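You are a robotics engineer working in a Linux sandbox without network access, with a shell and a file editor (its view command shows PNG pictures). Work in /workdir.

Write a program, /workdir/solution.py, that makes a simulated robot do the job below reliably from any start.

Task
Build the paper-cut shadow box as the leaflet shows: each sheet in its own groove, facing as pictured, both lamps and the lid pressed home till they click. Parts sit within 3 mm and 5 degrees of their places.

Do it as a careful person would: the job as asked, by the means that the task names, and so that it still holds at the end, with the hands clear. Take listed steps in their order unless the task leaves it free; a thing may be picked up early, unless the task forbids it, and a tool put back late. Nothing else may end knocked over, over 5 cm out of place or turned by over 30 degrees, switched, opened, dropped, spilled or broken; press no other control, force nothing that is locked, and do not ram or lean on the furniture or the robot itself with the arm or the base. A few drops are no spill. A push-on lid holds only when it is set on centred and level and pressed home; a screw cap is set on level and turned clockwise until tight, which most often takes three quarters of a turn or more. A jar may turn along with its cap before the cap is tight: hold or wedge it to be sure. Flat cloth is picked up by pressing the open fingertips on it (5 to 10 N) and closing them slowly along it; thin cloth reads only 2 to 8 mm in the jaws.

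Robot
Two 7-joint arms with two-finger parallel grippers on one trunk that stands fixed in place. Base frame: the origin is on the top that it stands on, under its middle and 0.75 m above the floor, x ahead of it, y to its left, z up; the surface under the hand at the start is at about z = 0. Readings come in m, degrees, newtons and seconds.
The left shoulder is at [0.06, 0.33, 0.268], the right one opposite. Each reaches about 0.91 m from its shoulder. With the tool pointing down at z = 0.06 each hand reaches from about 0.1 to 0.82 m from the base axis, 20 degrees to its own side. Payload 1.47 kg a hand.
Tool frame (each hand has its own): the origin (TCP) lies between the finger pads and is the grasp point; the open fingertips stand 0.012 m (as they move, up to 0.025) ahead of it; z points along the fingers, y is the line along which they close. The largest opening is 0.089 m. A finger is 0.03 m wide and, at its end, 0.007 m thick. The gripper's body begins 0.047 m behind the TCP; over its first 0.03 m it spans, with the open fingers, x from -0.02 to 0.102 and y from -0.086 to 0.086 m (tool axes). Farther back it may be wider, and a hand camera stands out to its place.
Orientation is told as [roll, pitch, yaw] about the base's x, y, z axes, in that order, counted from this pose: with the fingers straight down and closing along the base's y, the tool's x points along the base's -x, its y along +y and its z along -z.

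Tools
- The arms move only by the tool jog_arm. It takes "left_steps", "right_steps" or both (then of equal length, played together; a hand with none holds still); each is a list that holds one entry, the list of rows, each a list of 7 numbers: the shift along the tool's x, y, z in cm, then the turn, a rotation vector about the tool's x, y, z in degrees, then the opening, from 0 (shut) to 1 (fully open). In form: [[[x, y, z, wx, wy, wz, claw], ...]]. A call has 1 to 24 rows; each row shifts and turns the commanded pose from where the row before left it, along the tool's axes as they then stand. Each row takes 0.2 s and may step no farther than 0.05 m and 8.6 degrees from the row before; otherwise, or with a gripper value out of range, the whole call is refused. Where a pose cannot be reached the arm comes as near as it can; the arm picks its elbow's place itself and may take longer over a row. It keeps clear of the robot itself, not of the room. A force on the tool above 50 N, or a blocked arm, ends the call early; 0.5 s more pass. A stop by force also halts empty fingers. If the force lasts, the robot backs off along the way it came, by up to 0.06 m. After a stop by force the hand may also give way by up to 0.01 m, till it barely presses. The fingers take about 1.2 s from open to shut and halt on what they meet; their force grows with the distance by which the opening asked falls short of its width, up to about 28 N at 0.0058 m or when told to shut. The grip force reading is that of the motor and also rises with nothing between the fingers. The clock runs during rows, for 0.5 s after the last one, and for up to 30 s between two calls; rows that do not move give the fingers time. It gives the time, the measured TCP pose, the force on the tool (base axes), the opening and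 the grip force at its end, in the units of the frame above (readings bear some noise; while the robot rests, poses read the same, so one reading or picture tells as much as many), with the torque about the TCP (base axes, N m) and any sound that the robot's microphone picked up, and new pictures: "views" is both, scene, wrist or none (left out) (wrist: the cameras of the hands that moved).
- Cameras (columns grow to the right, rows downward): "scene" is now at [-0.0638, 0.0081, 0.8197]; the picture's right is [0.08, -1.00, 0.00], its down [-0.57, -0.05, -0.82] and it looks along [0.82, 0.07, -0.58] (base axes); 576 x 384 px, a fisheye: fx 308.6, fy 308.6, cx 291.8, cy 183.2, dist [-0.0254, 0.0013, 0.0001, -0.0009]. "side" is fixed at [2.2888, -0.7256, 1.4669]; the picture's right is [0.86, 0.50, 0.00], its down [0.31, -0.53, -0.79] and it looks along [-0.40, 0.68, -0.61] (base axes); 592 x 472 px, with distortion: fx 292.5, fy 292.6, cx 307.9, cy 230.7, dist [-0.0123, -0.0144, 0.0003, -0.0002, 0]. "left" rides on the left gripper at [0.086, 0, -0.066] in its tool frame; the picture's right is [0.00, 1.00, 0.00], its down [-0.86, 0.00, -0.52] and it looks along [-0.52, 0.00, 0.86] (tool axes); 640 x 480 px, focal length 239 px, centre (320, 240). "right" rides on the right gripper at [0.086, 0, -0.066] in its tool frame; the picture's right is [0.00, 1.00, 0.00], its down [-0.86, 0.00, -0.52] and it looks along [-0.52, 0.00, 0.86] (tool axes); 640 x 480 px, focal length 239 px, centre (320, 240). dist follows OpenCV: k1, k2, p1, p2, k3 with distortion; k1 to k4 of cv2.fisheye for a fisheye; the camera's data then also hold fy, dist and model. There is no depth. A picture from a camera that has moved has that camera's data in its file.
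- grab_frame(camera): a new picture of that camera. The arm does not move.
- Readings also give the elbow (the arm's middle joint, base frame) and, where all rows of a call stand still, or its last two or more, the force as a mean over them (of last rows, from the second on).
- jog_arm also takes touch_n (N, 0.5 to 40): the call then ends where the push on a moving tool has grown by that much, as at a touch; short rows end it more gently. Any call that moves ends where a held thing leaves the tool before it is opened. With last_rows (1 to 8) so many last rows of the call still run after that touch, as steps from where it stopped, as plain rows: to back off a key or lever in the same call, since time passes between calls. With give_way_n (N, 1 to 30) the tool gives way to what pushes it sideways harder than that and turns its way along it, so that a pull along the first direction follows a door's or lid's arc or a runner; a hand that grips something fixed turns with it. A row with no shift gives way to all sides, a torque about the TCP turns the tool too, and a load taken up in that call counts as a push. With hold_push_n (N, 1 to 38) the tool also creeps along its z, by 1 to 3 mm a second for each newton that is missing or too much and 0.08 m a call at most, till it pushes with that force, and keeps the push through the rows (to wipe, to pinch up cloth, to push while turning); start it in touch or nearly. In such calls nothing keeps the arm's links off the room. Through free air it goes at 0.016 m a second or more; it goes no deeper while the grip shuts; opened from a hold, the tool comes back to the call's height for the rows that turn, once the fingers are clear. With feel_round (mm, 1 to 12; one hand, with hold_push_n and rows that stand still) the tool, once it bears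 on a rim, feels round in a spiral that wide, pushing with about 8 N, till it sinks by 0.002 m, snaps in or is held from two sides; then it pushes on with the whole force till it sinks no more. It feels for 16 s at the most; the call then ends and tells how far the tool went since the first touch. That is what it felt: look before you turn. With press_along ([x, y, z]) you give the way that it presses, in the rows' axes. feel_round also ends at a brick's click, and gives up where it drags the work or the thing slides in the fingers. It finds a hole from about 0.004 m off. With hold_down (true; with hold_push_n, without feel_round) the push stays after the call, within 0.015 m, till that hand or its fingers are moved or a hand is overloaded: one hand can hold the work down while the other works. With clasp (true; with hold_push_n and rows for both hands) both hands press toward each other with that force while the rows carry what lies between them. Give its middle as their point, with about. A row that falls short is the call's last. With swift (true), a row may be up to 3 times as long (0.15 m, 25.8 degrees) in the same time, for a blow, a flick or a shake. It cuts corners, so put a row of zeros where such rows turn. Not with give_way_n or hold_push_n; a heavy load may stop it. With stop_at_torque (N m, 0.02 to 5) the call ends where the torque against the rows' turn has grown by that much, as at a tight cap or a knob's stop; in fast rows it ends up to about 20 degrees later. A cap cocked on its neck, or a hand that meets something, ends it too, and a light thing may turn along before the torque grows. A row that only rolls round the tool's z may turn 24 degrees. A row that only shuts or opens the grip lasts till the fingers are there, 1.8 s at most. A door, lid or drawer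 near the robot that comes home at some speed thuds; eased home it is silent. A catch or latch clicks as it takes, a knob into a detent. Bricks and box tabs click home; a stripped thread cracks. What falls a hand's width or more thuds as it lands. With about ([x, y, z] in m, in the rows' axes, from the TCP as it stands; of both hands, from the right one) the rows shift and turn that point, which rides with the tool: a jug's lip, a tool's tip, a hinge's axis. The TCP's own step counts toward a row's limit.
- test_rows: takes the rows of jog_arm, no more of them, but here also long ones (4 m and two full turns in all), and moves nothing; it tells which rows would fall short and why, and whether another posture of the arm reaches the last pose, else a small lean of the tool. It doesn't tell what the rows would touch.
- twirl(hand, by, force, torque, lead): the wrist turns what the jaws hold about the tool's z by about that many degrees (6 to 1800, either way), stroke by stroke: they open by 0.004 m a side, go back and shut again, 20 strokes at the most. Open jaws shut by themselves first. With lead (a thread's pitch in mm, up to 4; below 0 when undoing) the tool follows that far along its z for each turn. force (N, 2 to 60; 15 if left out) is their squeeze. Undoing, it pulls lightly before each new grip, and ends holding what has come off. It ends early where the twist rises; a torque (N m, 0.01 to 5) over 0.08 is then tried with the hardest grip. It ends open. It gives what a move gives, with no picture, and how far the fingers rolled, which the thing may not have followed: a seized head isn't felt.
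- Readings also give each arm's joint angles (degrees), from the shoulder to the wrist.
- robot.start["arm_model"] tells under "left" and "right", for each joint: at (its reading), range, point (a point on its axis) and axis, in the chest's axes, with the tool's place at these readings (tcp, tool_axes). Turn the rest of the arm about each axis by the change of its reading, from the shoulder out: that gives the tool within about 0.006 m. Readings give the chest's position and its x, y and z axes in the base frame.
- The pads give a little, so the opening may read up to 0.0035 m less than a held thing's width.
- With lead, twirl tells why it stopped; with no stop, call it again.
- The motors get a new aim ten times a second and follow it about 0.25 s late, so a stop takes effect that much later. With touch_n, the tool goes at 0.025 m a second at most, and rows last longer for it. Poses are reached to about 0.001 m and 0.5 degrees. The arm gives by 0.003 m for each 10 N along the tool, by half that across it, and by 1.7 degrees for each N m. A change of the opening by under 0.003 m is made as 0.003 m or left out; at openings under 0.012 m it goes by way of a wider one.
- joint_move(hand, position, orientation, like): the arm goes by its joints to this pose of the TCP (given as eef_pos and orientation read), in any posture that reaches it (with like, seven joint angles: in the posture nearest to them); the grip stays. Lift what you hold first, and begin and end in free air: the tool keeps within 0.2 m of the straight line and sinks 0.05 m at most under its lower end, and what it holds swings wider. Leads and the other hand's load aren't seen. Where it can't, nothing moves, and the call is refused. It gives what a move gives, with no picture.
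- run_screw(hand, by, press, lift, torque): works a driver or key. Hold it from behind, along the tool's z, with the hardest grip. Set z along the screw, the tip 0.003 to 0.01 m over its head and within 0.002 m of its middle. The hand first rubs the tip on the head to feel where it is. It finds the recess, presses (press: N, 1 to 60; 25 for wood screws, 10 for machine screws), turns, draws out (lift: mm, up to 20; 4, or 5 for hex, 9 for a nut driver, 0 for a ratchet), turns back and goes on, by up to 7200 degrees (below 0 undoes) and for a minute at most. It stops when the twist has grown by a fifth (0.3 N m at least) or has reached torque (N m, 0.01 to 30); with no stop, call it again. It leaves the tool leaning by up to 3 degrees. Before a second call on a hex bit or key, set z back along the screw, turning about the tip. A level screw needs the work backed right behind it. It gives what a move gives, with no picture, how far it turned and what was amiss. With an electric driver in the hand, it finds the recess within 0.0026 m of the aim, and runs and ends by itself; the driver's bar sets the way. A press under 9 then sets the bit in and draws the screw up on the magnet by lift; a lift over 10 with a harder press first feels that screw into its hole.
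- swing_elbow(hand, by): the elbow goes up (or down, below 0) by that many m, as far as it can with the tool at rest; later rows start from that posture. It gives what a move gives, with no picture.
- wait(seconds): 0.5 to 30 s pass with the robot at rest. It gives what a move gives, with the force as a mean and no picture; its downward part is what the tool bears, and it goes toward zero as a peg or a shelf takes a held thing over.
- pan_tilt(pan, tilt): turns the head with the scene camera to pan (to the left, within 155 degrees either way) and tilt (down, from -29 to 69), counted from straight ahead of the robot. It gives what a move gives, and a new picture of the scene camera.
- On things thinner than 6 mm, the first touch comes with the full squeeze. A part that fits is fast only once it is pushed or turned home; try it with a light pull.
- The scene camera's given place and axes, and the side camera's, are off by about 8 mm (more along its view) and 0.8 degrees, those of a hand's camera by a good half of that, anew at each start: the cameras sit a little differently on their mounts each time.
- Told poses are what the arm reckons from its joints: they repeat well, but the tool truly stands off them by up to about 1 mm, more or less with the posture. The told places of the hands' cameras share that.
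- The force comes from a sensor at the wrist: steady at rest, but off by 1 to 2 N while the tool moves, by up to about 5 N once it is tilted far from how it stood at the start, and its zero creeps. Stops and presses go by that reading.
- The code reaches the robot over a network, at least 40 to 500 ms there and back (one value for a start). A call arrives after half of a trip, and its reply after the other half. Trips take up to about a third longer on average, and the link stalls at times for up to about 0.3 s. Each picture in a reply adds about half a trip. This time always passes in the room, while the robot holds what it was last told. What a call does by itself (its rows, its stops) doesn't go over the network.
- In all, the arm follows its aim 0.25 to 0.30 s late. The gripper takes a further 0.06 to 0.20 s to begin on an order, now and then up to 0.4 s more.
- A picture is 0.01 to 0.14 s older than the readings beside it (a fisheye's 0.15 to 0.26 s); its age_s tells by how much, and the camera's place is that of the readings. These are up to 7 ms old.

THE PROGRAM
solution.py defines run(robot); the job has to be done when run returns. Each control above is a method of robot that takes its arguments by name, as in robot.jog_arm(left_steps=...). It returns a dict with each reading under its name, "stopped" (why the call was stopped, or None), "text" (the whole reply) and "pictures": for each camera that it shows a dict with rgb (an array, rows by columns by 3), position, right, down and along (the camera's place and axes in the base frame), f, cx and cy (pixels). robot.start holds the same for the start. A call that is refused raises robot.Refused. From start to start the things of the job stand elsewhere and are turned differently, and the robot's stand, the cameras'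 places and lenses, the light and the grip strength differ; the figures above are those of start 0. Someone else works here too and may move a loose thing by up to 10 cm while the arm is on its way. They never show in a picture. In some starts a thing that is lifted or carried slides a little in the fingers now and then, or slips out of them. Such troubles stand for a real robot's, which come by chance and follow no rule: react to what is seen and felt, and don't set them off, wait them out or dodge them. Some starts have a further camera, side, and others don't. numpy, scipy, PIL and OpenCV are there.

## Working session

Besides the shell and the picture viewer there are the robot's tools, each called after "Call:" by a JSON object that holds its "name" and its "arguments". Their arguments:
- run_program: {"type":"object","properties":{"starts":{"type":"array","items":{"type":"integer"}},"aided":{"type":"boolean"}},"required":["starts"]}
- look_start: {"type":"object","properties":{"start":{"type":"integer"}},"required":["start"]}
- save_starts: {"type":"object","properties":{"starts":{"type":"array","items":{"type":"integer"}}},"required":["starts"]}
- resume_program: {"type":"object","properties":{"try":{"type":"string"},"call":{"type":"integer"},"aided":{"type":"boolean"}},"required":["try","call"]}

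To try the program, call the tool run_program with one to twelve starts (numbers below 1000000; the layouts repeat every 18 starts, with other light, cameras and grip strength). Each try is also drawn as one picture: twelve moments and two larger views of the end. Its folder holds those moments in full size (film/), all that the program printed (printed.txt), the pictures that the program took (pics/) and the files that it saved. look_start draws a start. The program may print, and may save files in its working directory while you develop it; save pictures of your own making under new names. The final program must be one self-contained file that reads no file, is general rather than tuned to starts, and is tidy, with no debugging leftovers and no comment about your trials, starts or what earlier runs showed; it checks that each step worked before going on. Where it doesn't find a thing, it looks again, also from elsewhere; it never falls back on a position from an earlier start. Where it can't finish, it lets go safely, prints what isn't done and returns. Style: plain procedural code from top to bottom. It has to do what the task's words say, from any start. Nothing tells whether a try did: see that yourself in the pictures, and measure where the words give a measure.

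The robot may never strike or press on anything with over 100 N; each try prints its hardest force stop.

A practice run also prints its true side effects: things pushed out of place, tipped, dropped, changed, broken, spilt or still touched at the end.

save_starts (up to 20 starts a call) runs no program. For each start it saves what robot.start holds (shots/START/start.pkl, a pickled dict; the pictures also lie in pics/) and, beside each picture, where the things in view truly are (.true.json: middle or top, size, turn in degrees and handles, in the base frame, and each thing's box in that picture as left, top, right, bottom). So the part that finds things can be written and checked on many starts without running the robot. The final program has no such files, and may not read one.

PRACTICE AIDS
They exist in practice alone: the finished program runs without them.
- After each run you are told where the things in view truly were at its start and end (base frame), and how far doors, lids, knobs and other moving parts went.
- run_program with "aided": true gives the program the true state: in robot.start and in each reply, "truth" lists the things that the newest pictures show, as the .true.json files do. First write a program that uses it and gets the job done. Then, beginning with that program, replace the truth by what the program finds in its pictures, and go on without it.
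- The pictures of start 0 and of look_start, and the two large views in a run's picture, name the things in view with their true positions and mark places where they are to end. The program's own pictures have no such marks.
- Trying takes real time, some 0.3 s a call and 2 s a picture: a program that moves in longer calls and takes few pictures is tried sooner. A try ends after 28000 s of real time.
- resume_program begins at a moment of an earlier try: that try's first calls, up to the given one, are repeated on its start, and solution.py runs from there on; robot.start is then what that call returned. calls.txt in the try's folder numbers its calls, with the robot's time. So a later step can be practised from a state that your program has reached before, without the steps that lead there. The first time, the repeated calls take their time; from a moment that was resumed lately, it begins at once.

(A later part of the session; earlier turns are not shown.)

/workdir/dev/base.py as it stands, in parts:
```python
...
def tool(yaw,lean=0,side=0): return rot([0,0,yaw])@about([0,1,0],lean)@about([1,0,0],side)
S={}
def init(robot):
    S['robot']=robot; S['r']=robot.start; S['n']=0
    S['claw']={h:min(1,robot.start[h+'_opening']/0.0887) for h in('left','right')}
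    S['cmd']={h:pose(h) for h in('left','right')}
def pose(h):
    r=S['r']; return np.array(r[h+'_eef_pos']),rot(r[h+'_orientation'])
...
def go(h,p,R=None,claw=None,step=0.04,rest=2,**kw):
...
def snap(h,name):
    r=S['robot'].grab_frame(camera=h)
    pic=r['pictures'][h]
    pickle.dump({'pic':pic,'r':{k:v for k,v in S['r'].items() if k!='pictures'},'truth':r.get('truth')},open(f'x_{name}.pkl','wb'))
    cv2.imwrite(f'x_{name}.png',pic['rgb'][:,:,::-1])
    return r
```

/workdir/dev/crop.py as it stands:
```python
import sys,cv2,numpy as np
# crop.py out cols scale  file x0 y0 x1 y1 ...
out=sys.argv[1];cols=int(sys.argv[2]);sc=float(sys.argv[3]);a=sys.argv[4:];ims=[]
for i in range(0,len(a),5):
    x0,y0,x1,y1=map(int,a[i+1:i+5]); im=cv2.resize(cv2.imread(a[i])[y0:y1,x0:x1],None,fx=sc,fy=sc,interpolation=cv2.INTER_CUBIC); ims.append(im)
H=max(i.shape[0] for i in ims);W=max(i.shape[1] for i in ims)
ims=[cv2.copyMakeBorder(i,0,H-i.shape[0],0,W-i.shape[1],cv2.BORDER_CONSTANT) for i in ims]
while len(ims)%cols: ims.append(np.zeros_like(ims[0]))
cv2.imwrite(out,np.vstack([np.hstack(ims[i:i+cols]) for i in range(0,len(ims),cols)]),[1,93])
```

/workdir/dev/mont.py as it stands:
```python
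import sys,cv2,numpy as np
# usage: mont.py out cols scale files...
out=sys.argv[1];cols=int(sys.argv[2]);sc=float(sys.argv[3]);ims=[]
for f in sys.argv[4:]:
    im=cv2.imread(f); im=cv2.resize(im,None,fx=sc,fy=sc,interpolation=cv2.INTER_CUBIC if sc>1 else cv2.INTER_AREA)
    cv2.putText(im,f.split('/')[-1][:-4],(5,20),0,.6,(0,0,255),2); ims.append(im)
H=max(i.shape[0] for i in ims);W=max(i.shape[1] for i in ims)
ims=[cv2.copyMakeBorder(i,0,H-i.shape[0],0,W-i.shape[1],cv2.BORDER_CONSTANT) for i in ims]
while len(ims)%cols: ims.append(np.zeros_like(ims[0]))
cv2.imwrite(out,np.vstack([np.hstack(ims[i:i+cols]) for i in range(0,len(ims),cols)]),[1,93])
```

View /workdir/view/a.png

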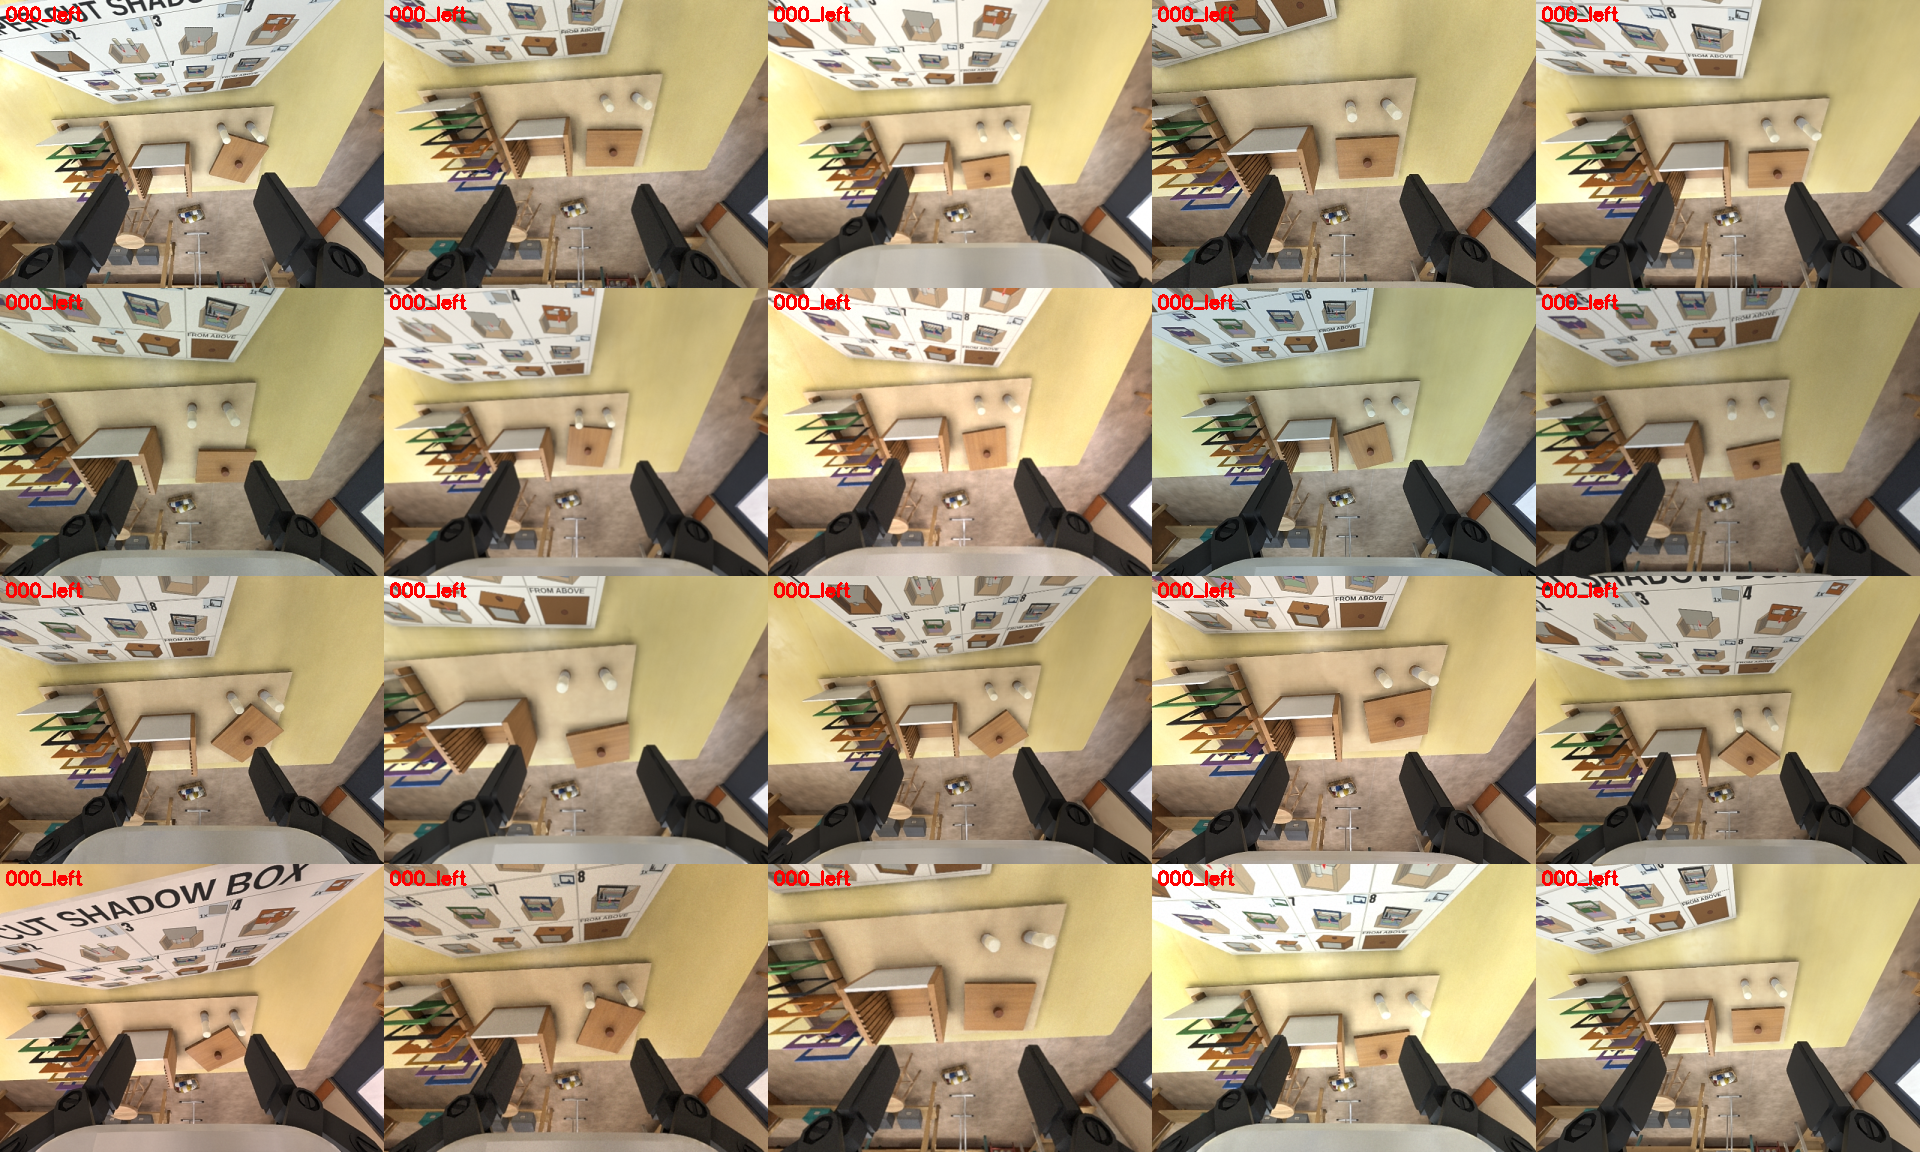

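```bash
cd /workdir && cat > dev/t5.py <<'EOF'
def tr(r,*names):
    for t in r.get('truth') or []:
        if any(n in t['name'] for n in names): print('   T',t['name'][:6],t['centre'],t['yaw'],t['tilt'],t['foot_top_z'])
def run(robot):
    global brief
    init(robot); b=brief; brief=lambda *a:None
    a=np.radians(3.3); F=np.array([0.5103,0.0511,0.]); n=np.array([np.cos(a),np.sin(a),0]);w=np.array([-n[1],n[0],0]);z=np.array([0,0,1.])
    K=np.array([0.5141,-0.1895,0])
    R=tool(-86.7,25); 
    go('right',[0.45,-0.30,0.33],tool(-40),rest=0,claw=0.25); go('right',[0.45,-0.25,0.25],R,rest=0)
    RL=tool(3,-30); go('left',[0.4,0.1,0.38],RL); go('left',F-0.23*n+0.32*z-RL@np.array([0.086,0,-0.0664]),RL)
    def tcp(top): return top-0.012*z-0.025*R[:,2]
    for k,(name,slot) in enumerate([('white',0),('orange',3),('purple',5),('green',1),('blue',6),('black',2),('gold',4)]):
        T=K+(slot-3)*0.045*n+0.122*z
        go('right',tcp(T)+0.06*z,claw=0.22); snap('right',f's{k}a')
        go('right',tcp(T),step=0.02); 
        go('right',None,claw=0,rest=4); snap('right',f's{k}b')
        go('right',tcp(T)+0.14*z)
        G=F+(-0.020+0.013*k)*n+0.134*z
        go('right',tcp(G)+0.128*z); go('right',tcp(G)+0.120*z); snap('right',f's{k}d'); tr(snap('left',f's{k}dL'),name)
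        go('right',tcp(G)+0.1*z,step=0.004,touch_n=2.5); b('right',name)
        if S['r']['stopped']: return
        go('right',tcp(G)-0.003*z,step=0.005,touch_n=4); b('right'); snap('right',f's{k}e')
        go('right',None,claw=0.07,rest=3); b('right'); snap('right',f's{k}f')
        go('right',tcp(G)+0.05*z,step=0.02); tr(snap('right',f's{k}g'),name,'frame')
    snap('left','done'); brief=b
    go('right',F-0.25*w+0.2*z); go('right',F-0.25*w+0.2*z,tool(-86.7,80))
    go('left',[0.4,0.2,0.35],tool(3))
    D=np.array([0.5472,0.2888,0]); RL=tool(93.3); go('left',D+0.25*z,RL,claw=0.6); go('left',D+0.1*z); snap('left','d0')
    go('left',D+0.053*z,step=0.005,touch_n=4); go('left',None,claw=0,rest=6); snap('left','d1')
    go('left',D+0.33*z); go('left',F+0.33*z); snap('left','d2'); tr(snap('right','d2R'),'lid')
    go('left',F+0.2*z); snap('left','d3'); tr(snap('right','d3R'),'lid')
    go('left',F+0.15*z,step=0.003,touch_n=4); snap('left','d4'); tr(snap('right','d4R'),'lid','frame')
    for f in (8,14,20,26,32,38):
        go('left',None,rest=8,hold_push_n=f,give_way_n=2)
        if 'heard' in S['r']['text']: break
    tr(snap('right','d5R'),'lid','frame')
    S['cmd']['left']=pose('left'); go('left',pose('left')[0]+0.004*z,step=0.002); go('left',None,claw=0.6,rest=4); go('left',F+0.25*z);  tr(snap('right','d6R'),'lid','frame')
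EOF
cat dev/base.py dev/t5.py > solution.py
```

```text
(no output)
```

Call:
{"name": "run_program", "arguments": {"starts": [27], "aided": true}}

```text
start 27: the program ran to its end; ended at 144 s after 100 calls; force stops 0; side effects: cut fir is still touched; picture: runs/009_start27/film.png
truly, at the start (base frame, m): grooved frame middle [0.51, 0.051, 0.074], turned 93.0 degrees; gold-edged pane middle [0.559, -0.187, 0.067], turned 93.0 degrees; black fir cutout middle [0.469, -0.192, 0.067], turned 93.0 degrees; blue boat cutout middle [0.649, -0.182, 0.067], turned 93.0 degrees; green hill cutout middle [0.424, -0.195, 0.067], turned 93.0 degrees; purple mountain cutout middle [0.604, -0.184, 0.067], turned 93.0 degrees; orange sunset cutout middle [0.514, -0.19, 0.067], turned 93.0 degrees; white diffuser middle [0.379, -0.197, 0.067], turned 93.0 degrees; battery lamp middle [0.379, 0.233, 0.061], turned 93.0 degrees; battery lamp middle [0.374, 0.323, 0.061], turned 93.0 degrees; oak lid middle [0.546, 0.288, 0.031], turned 93.0 degrees; leaflet middle [0.178, -0.014, 0.133], turned 86.0 degrees; shadow box board middle [0.5, 0.05, 0.021], turned 93.0 degrees
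truly, at the end (base frame, m): grooved frame middle [0.508, 0.05, 0.074], turned 93.0 degrees; gold-edged pane middle [0.559, -0.187, 0.067], turned 93.0 degrees; black fir cutout middle [0.555, 0.054, 0.189], turned 93.0 degrees; blue boat cutout middle [0.54, 0.051, 0.079], turned 93.0 degrees; green hill cutout middle [0.528, 0.05, 0.079], turned 93.0 degrees; purple mountain cutout middle [0.515, 0.049, 0.079], turned 93.0 degrees; orange sunset cutout middle [0.502, 0.048, 0.079], turned 93.0 degrees; white diffuser middle [0.489, 0.048, 0.079], turned 93.0 degrees; battery lamp middle [0.379, 0.233, 0.061], turned 93.0 degrees; battery lamp middle [0.374, 0.323, 0.061], turned 93.0 degrees; oak lid middle [0.546, 0.288, 0.031], turned 93.0 degrees; shadow box board middle [0.5, 0.05, 0.021], turned 93.0 degrees; leaflet middle [0.178, -0.014, 0.133], turned 86.0 degrees
0.06, 0.0] op 0.0055 0.2 q [ 42  18  -9 112  37  43 -86] 
   T groove [0.509, 0.051, 0.074] 93.0 0 [0.012, 0.136]
   T orange [0.502, 0.05, 0.079] 93.0 0 [0.024, 0.134]
   T purple [0.516, 0.051, 0.199] 93.0 0 [0.144, 0.254]
purple t 71.3 [0.5165, 0.0414, 0.2439] err [-0.4  0.5 -0.8] [ 0.1 -0.1 -0.1] F [-0.3, 0.0, -0.1] T [0.01, 0.05, -0.03] op 0.0025 25.0 q [ 41  14 -10 103  30  55 -77] 
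 t 76.3 [0.5164, 0.0395, 0.1499] err [0. 0. 0.] [0. 0. 0.] F [-0.1, -0.1, 0.9] T [-0.01, 0.05, -0.02] op 0.0025 25.2 q [ 39  20  -7 109  36  44 -85] ['stopped in row 22 (right hand): the force on the t']
 t 78.0 [0.5159, 0.0396, 0.1501] err [-0.5  0.1  0.2] [-0.1  0.1  0. ] F [-0.5, -0.1, 0.8] T [0.02, 0.04, 0.01] op 0.0055 0.3 q [ 39  20  -7 109  36  44 -85] 
   T groove [0.508, 0.05, 0.074] 93.0 0 [0.012, 0.136]
   T purple [0.513, 0.05, 0.079] 93.0 0 [0.024, 0.134]
   T green  [0.528, 0.052, 0.2] 93.0 0 [0.145, 0.255]
green t 95.5 [0.5291, 0.0422, 0.2454] err [-0.8  0.6  0.7] [-0.1  0.2 -0. ] F [-1.0, -0.3, -0.8] T [0.01, 0.09, -0.06] op 0.0025 24.8 q [ 36  16  -6  99  29  56 -76] 
 t 100.6 [0.5293, 0.0406, 0.15] err [0. 0. 0.] [0. 0. 0.] F [-0.4, -0.6, 0.5] T [0.01, 0.02, 0.03] op 0.0025 24.8 q [ 35  22  -3 106  34  44 -84] ['stopped in row 22 (right hand): the force on the t']
 t 102.9 [0.5298, 0.0413, 0.15] err [0.5 0.7 0. ] [ 0.1 -0.2 -0.1] F [-0.1, 0.0, 0.8] T [0.05, 0.06, 0.0] op 0.0051 0.1 q [ 35  22  -3 106  34  44 -84] 
   T groove [0.508, 0.05, 0.074] 93.0 0 [0.012, 0.136]
   T green  [0.527, 0.051, 0.079] 93.0 0 [0.024, 0.134]
   T blue b [0.542, 0.052, 0.199] 93.0 0 [0.144, 0.254]
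blue t 120.4 [0.5426, 0.0424, 0.2438] err [-0.3  0.  -0.9] [ 0.  -0.1 -0.1] F [-0.4, 0.1, -0.4] T [-0.02, 0.06, 0.0] op 0.0025 24.9 q [ 33  18  -3  97  28  57 -76] 
 t 125.4 [0.5425, 0.0417, 0.1498] err [0. 0. 0.] [0. 0. 0.] F [-0.2, -0.2, 0.4] T [0.01, 0.06, 0.03] op 0.0025 25.0 q [ 32  24   0 104  32  45 -83] ['stopped in row 22 (right hand): the force on the t']
 t 127.1 [0.5425, 0.0417, 0.15] err [0.  0.  0.2] [0.  0.  0.1] F [0.0, 0.1, 0.3] T [0.01, 0.05, 0.01] op 0.0068 0.2 q [ 32  24   0 104  32  45 -83] 
   T groove [0.508, 0.05, 0.074] 93.0 0 [0.012, 0.136]
   T blue b [0.54, 0.051, 0.079] 93.0 0 [0.024, 0.134]
   T black  [0.555, 0.054, 0.199] 93.0 0 [0.144, 0.254]
black t 143.9 [0.5563, 0.0437, 0.255] err [0. 0. 0.] [0. 0. 0.] F [0.1, -0.6, -0.4] T [-0.03, 0.01, -0.01] op 0.0025 24.5 q [ 31  20  -1  92  26  59 -75] ['stopped in row 4 (right hand): the force on the to']
```

```bash
cd /workdir && head -12 runs/009_start27/printed.txt | cut -c1-200; python dev/mont.py view/a.png 3 1 runs/009_start27/x_s{0,1,2,3,4,5}dL.png;  python dev/crop.py view/b.png 3 2.5 runs/009_start27/x_s3d.png 200 60 440 340 runs/009_start27/x_s3f.png 200 60 440 340 runs/009_start27/x_s3g.png 200 60 440 340
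```

```text
   T white  [0.49, 0.051, 0.198] 93.0 0 [0.143, 0.253]
white t 22.2 [0.491, 0.0396, 0.2445] err [ 0.1  0.2 -0.2] [-0.1  0.1  0. ] F [0.0, 0.3, -0.2] T [-0.06, 0.0, 0.0] op 0.0025 24.4 q [ 45  10 -12 108  30  54 -76] 
 t 27.5 [0.4914, 0.0383, 0.1449] err [ 0.5 -1.1  3.2] [ 0.  0. -0.] F [-0.4, 0.2, 3.5] T [-0.18, 0.01, -0.02] op 0.0025 24.5 q [ 46  17 -12 114  39  42 -86] 
 t 29.6 [0.4914, 0.038, 0.1447] err [ 0.5 -1.4  3. ] [-0.1  0.2  0.1] F [-0.1, 0.0, -0.3] T [0.02, -0.02, -0.01] op 0.0061 0.0 q [ 46  17 -12 114  39  42 -86] 
   T groove [0.51, 0.051, 0.074] 93.0 0 [0.012, 0.136]
   T white  [0.49, 0.049, 0.079] 93.0 0 [0.024, 0.134]
   T orange [0.502, 0.05, 0.199] 93.0 0 [0.144, 0.254]
orange t 47.0 [0.5038, 0.0387, 0.2459] err [-0.1 -1.4  1.2] [-0.1  0.2 -0. ] F [0.2, -0.1, -0.1] T [0.01, 0.02, 0.0] op 0.0025 24.2 q [ 44  12 -13 105  30  55 -77] 
 t 52.1 [0.5046, 0.0381, 0.1501] err [0. 0. 0.] [0. 0. 0.] F [-0.1, -0.1, 0.7] T [0.04, 0.02, -0.02] op 0.0025 24.4 q [ 42  18  -9 112  37  43 -86] ['stopped in row 22 (right hand): the force on the t
 t 53.8 [0.5042, 0.0386, 0.15] err [-0.4  0.5 -0.1] [ 0.1 -0.1 -0. ] F [-0.8, 0.2, 1.1] T [0.03, 0.06, 0.0] op 0.0055 0.2 q [ 42  18  -9 112  37  43 -86] 
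   T groove [0.509, 0.051, 0.074] 93.0 0 [0.012, 0.136]
   T orange [0.502, 0.05, 0.079] 93.0 0 [0.024, 0.134]
```

View /workdir/view/a.png

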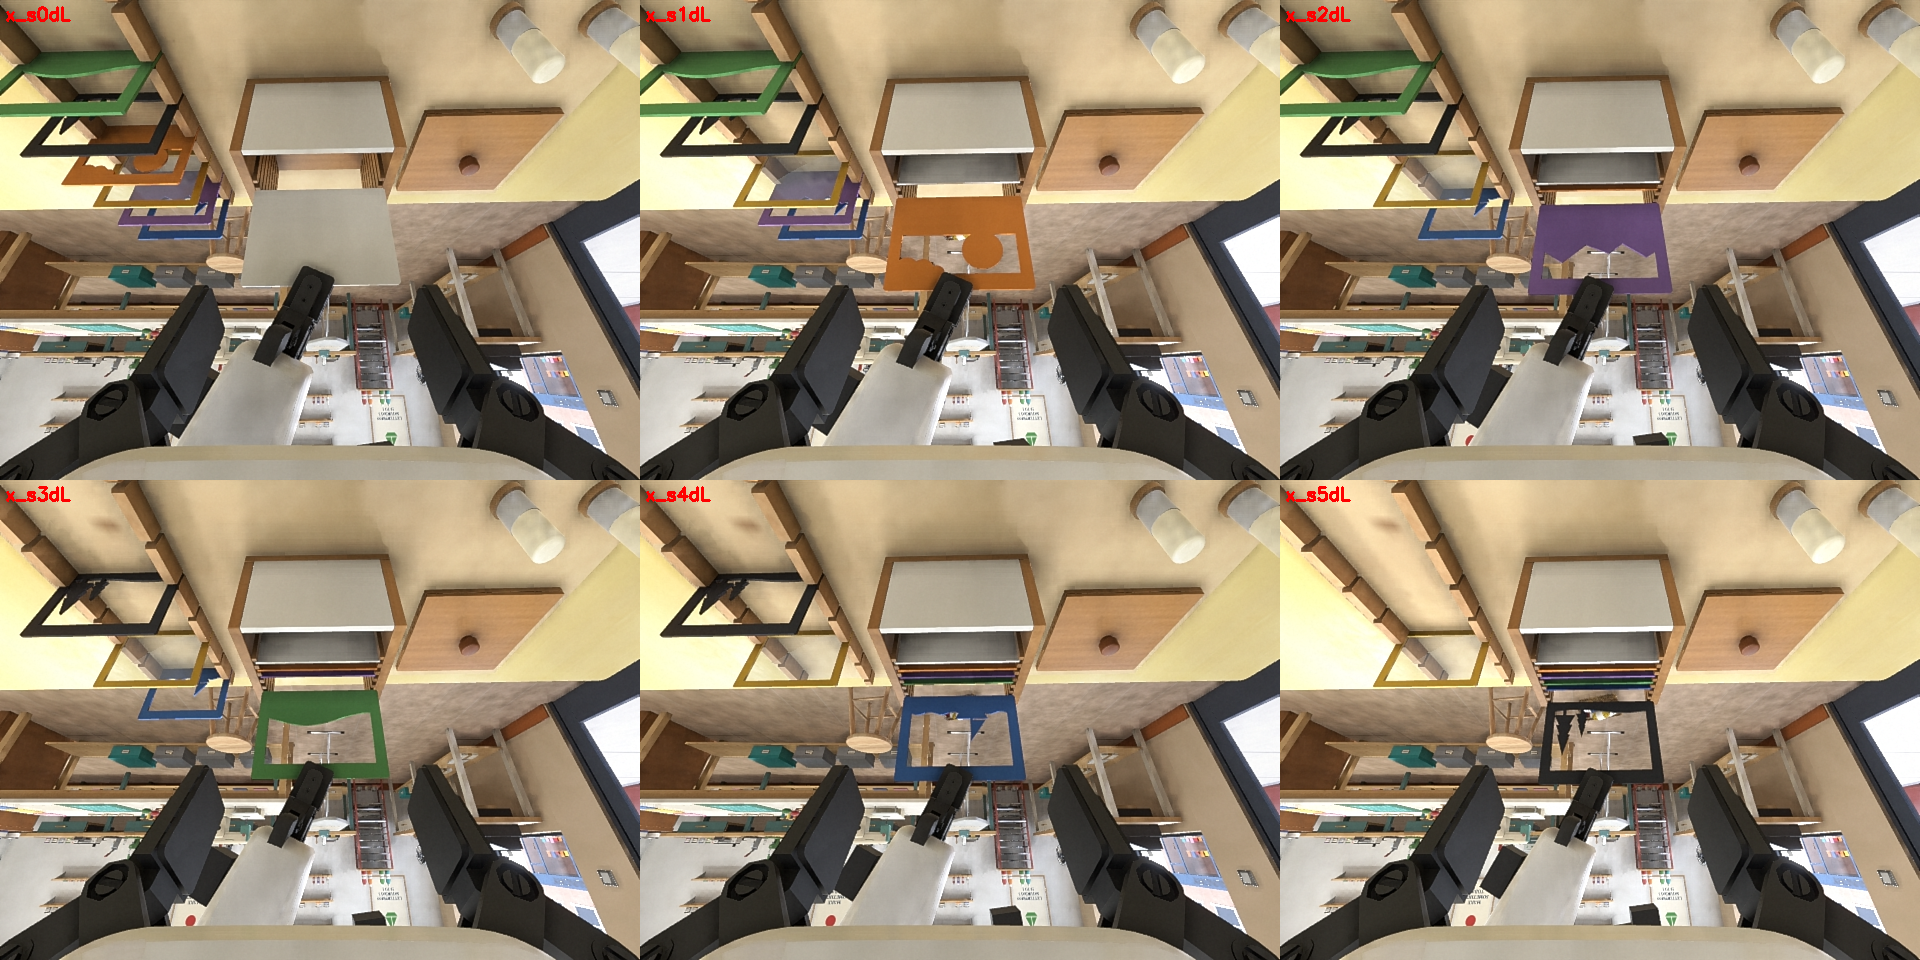

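View /workdir/view/b.png

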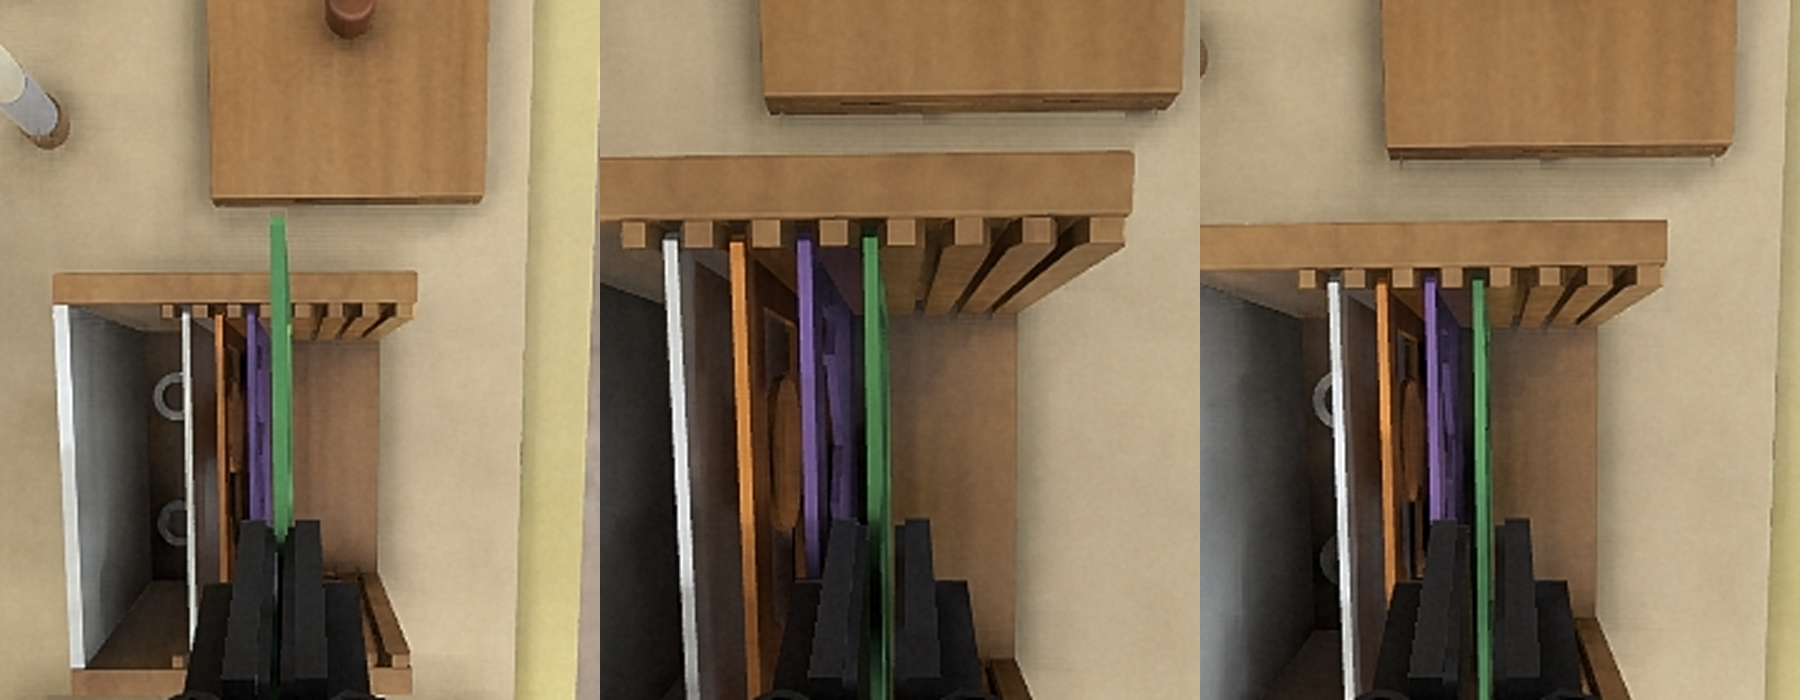

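```bash
cd /workdir && cat > dev/t6.py <<'EOF'
def tr(r,*names):
    for t in r.get('truth') or []:
        if any(n in t['name'] for n in names): print('   T',t['name'][:6],t['centre'],t['yaw'],t['tilt'],t['foot_top_z'])
def run(robot):
    global brief
    init(robot); b=brief; brief=lambda *a:None
    a=np.radians(3.3); F=np.array([0.5103,0.0511,0.]); n=np.array([np.cos(a),np.sin(a),0]);w=np.array([-n[1],n[0],0]);z=np.array([0,0,1.])
    R=tool(-86.7,25); 
    go('right',[0.45,-0.30,0.33],tool(-40),rest=0); go('right',[0.45,-0.25,0.3],R,rest=0)
    go('right',[0.45,-0.25,0.3],tool(3,-0)); RR=tool(70,-60); go('right',[0.45,-0.25,0.3],tool(70,0)); go('right',np.array([0.45,-0.2,0.2])-RR@np.array([0.086,0,-0.0664]),RR); b('right')
    D=np.array([0.5472,0.2888,0]); RL=tool(93.3); go('left',D+0.25*z,RL,claw=0.6); go('left',D+0.1*z); snap('left','d0')
    brief=b
    go('left',D+0.053*z,step=0.005,touch_n=4); go('left',None,claw=0,rest=6); snap('left','d1')
    go('left',D+0.33*z); snap('right','d1R');go('left',F+0.33*z); snap('left','d2'); tr(snap('right','d2R'),'lid')
    go('left',F+0.2*z); snap('left','d3'); tr(snap('right','d3R'),'lid')
    go('left',F+0.15*z,step=0.003,touch_n=4); snap('left','d4'); tr(snap('right','d4R'),'lid','frame')
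    for f in (8,14,20,26,32,38):
        go('left',None,rest=8,hold_push_n=f,give_way_n=2)
        if 'heard' in S['r']['text']: break
    tr(snap('right','d5R'),'lid','frame')
    S['cmd']['left']=pose('left'); go('left',pose('left')[0]+0.004*z,step=0.002); go('left',None,claw=0.6,rest=4); go('left',F+0.25*z);  tr(snap('right','d6R'),'lid','frame')
EOF
python - <<'EOF'
import sys; sys.path.insert(0,'dev')
from kin import *
from base import tool
EOF
sed -i 's/go(.right.,\[0.45,-0.25,0.3\],tool(3,-0)); RR=.*b(.right.)/go("right",[0.5,-0.22,0.17],tool(-86.7,25)); go("right",[0.5,-0.2,0.16],tool(-86.7,85)); b("right")/' dev/t6.py; cat dev/base.py dev/t6.py > solution.py; grep -n '85' dev/t6.py
```

```text
10:    go("right",[0.5,-0.22,0.17],tool(-86.7,25)); go("right",[0.5,-0.2,0.16],tool(-86.7,85)); b("right")
```

```bash
cd /workdir && sed -i 's/go("right",\[0.5,-0.22,0.17\],tool(-86.7,25)); go("right",\[0.5,-0.2,0.16\],tool(-86.7,85))/go("right",[0.5,-0.22,0.22],tool(-86.7,25)); go("right",[0.5,-0.2,0.2],tool(-86.7,70))/; s/go(.left.,D+0.33\*z); snap(.right.,.d1R.);go(.left.,F+0.33\*z);/go("left",D+0.3*z); go("left",F+0.3*z); go("left",F+0.3*z,tool(93.3,60)); snap("right","d1R"); go("left",F+0.3*z,RL);/' dev/t6.py; cat dev/base.py dev/t6.py > solution.py; tail -12 dev/t6.py
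```

```text
    go("right",[0.5,-0.22,0.22],tool(-86.7,25)); go("right",[0.5,-0.2,0.2],tool(-86.7,70)); b("right")
    D=np.array([0.5472,0.2888,0]); RL=tool(93.3); go('left',D+0.25*z,RL,claw=0.6); go('left',D+0.1*z); snap('left','d0')
    brief=b
    go('left',D+0.053*z,step=0.005,touch_n=4); go('left',None,claw=0,rest=6); snap('left','d1')
    go("left",D+0.3*z); go("left",F+0.3*z); go("left",F+0.3*z,tool(93.3,60)); snap("right","d1R"); go("left",F+0.3*z,RL); snap('left','d2'); tr(snap('right','d2R'),'lid')
    go('left',F+0.2*z); snap('left','d3'); tr(snap('right','d3R'),'lid')
    go('left',F+0.15*z,step=0.003,touch_n=4); snap('left','d4'); tr(snap('right','d4R'),'lid','frame')
    for f in (8,14,20,26,32,38):
        go('left',None,rest=8,hold_push_n=f,give_way_n=2)
        if 'heard' in S['r']['text']: break
    tr(snap('right','d5R'),'lid','frame')
    S['cmd']['left']=pose('left'); go('left',pose('left')[0]+0.004*z,step=0.002); go('left',None,claw=0.6,rest=4); go('left',F+0.25*z);  tr(snap('right','d6R'),'lid','frame')
```

Call:
{"name": "run_program", "arguments": {"starts": [27], "aided": true}}

```text
start 27: the program ran to its end; ended at 51 s after 31 calls; force stops 0; side effects: none; picture: runs/010_start27/film.png
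truly, at the start (base frame, m): grooved frame middle [0.51, 0.051, 0.074], turned 93.0 degrees; gold-edged pane middle [0.559, -0.187, 0.067], turned 93.0 degrees; black fir cutout middle [0.469, -0.192, 0.067], turned 93.0 degrees; blue boat cutout middle [0.649, -0.182, 0.067], turned 93.0 degrees; green hill cutout middle [0.424, -0.195, 0.067], turned 93.0 degrees; purple mountain cutout middle [0.604, -0.184, 0.067], turned 93.0 degrees; orange sunset cutout middle [0.514, -0.19, 0.067], turned 93.0 degrees; white diffuser middle [0.379, -0.197, 0.067], turned 93.0 degrees; battery lamp middle [0.379, 0.233, 0.061], turned 93.0 degrees; battery lamp middle [0.374, 0.323, 0.061], turned 93.0 degrees; oak lid middle [0.546, 0.288, 0.031], turned 93.0 degrees; leaflet middle [0.178, -0.014, 0.133], turned 86.0 degrees; shadow box board middle [0.5, 0.05, 0.021], turned 93.0 degrees
truly, at the end (base frame, m): grooved frame middle [0.51, 0.051, 0.074], turned 93.0 degrees; gold-edged pane middle [0.559, -0.187, 0.067], turned 93.0 degrees; black fir cutout middle [0.469, -0.192, 0.067], turned 93.0 degrees; blue boat cutout middle [0.649, -0.182, 0.067], turned 93.0 degrees; green hill cutout middle [0.424, -0.195, 0.067], turned 93.0 degrees; purple mountain cutout middle [0.604, -0.184, 0.067], turned 93.0 degrees; orange sunset cutout middle [0.514, -0.19, 0.067], turned 93.0 degrees; white diffuser middle [0.379, -0.197, 0.067], turned 93.0 degrees; battery lamp middle [0.379, 0.233, 0.061], turned 93.0 degrees; battery lamp middle [0.374, 0.323, 0.061], turned 93.0 degrees; oak lid middle [0.51, 0.051, 0.147], turned 93.0 degrees; shadow box board middle [0.5, 0.05, 0.021], turned 93.0 degrees; leaflet middle [0.178, -0.014, 0.133], turned 86.0 degrees
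  21 -22 124  13  38 -91] 
go l t 22.6 [0.5466, 0.2886, 0.3] err [-0.6 -0.2  0. ] [-0.1  0.1 -0. ] F [0.0, 0.0, -1.8] T [0.0, -0.01, 0.0] op 0.0256 27.2 q [ 28   2 -24 103   1  75 -82] 
go l t 25.1 [0.5105, 0.0511, 0.2998] err [ 0.2  0.  -0.2] [-0.2  0.2 -0. ] F [0.0, 0.0, -1.8] T [-0.01, 0.0, 0.0] op 0.0256 27.6 q [ 40  10  -9  93   2  77 -56] 
go l t 27.8 [0.5103, 0.0506, 0.2999] err [ 0.  -0.5 -0.1] [ 0.2  0.1 -0.1] F [0.7, 0.6, -1.1] T [0.03, 0.09, -0.09] op 0.0256 27.8 q [  29   -1  -16  123   70   62 -112] 
go l t 30.7 [0.5107, 0.0507, 0.2997] err [ 0.4 -0.4 -0.3] [ 0.1  0.  -0.1] F [-0.1, 0.1, -1.8] T [-0.02, -0.02, 0.0] op 0.0256 27.8 q [ 44  10 -13  93   2  77 -57] 
   T oak li [0.51, 0.051, 0.278] 93.0 0 [0.258, 0.298]
go l t 32.9 [0.51, 0.0512, 0.1996] err [-0.3  0.1 -0.4] [ 0.   0.  -0.1] F [-0.2, 0.1, -1.5] T [-0.02, -0.04, 0.0] op 0.0256 28.0 q [ 43  13 -12 106   3  62 -57] 
   T oak li [0.51, 0.051, 0.178] 93.0 0 [0.158, 0.198]
go l t 36.4 [0.5108, 0.0508, 0.1701] err [ 0.5 -0.3 20.1] [ 0.   0.  -0.1] F [0.1, 0.3, -0.2] T [-0.05, 0.04, 0.0] op 0.0256 28.0 q [ 42  15 -11 108   4  57 -57] ['stopped in row 12 (left hand): the force on the to']
   T groove [0.51, 0.051, 0.074] 93.0 0 [0.012, 0.136]
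   T oak li [0.51, 0.051, 0.148] 93.0 0 [0.129, 0.168]
go l t 39.4 [0.5111, 0.0509, 0.17] err [ 0.3  0.1 -0.1] [-0.1 -0.1  0. ] F [-0.3, 0.3, 5.5] T [-0.03, 0.12, 0.0] op 0.0256 28.1 q [ 42  15 -11 108   4  57 -58] 
go l t 41.9 [0.5112, 0.0508, 0.1698] err [ 0.4  0.  -0.3] [-0.3 -0.2  0. ] F [-1.7, 2.1, 13.1] T [-0.01, 0.17, 0.0] op 0.0256 28.1 q [ 42  15 -11 109   4  56 -58] 
go l t 44.4 [0.5108, 0.0512, 0.1689] err [ 0.   0.4 -1.2] [-0.4 -0.3  0. ] F [-2.1, 2.1, 18.6] T [0.03, 0.14, 0.01] op 0.0256 27.6 q [ 42  15 -11 109   4  56 -58] ['heard: snap']
   T groove [0.51, 0.051, 0.074] 93.0 0 [0.012, 0.136]
   T oak li [0.51, 0.051, 0.147] 93.0 0 [0.128, 0.167]
go l t 46.3 [0.5107, 0.0513, 0.1689] err [-0.1  0.1 -4. ] [ 0.1  0.  -0. ] F [1.4, 0.2, 12.2] T [0.01, 0.06, -0.01] op 0.0256 27.8 q [ 42  15 -11 109   4  56 -58] 
go l t 49.5 [0.5107, 0.0512, 0.1688] err [-0.1  0.  -4.1] [ 0.1  0.  -0. ] F [-0.1, 0.1, 0.1] T [-0.01, -0.03, 0.01] op 0.0536 0.1 q [ 42  15 -11 109   3  56 -58] 
go l t 51.0 [0.5078, 0.0523, 0.2364] err [ -2.5   1.2 -13.6] [ 0.5  0.6 -0. ] F [0.0, 0.0, -0.2] T [0.0, -0.01, 0.0] op 0.0536 0.0 q [ 41  11 -10 102   2  67 -57] 
   T groove [0.51, 0.051, 0.074] 93.0 0 [0.012, 0.136]
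   T oak li [0.51, 0.051, 0.147] 93.0 0 [0.128, 0.167]
```

```bash
cd /workdir && head -5 runs/010_start27/printed.txt | cut -c1-220; python dev/mont.py view/a.png 3 1 runs/010_start27/x_{d1,d1R,d3,d3R,d4R,d6R}.png; python dev/crop.py view/b.png 2 3 runs/010_start27/x_d1R.png 170 0 490 230 runs/010_start27/x_d3R.png 170 60 490 290
```

```text
 t 8.2 [0.5, -0.2001, 0.2004] err [ 0.  -0.1  0.4] [-0.3 -0.1  0.1] F [0.1, -0.1, -0.2] T [0.04, 0.01, 0.0] op 0.0887 0.1 q [  24   18  -39  123   72   94 -142] 
go l t 16.9 [0.5472, 0.2887, 0.0524] err [ 0.  -0.1 -0.6] [-0.   0.1  0.1] F [0.1, 0.0, -0.2] T [-0.01, 0.0, 0.0] op 0.0528 0.1 q [ 27  21 -22 124  13  38 -91] 
go l t 19.8 [0.5473, 0.2886, 0.0524] err [ 0.1 -0.2 -0.6] [-0.1 -0.   0.1] F [0.4, 0.0, 0.2] T [0.0, -0.04, -0.02] op 0.0256 28.2 q [ 27  21 -22 124  13  38 -91] 
go l t 22.6 [0.5466, 0.2886, 0.3] err [-0.6 -0.2  0. ] [-0.1  0.1 -0. ] F [0.0, 0.0, -1.8] T [0.0, -0.01, 0.0] op 0.0256 27.2 q [ 28   2 -24 103   1  75 -82] 
go l t 25.1 [0.5105, 0.0511, 0.2998] err [ 0.2  0.  -0.2] [-0.2  0.2 -0. ] F [0.0, 0.0, -1.8] T [-0.01, 0.0, 0.0] op 0.0256 27.6 q [ 40  10  -9  93   2  77 -56] 
```

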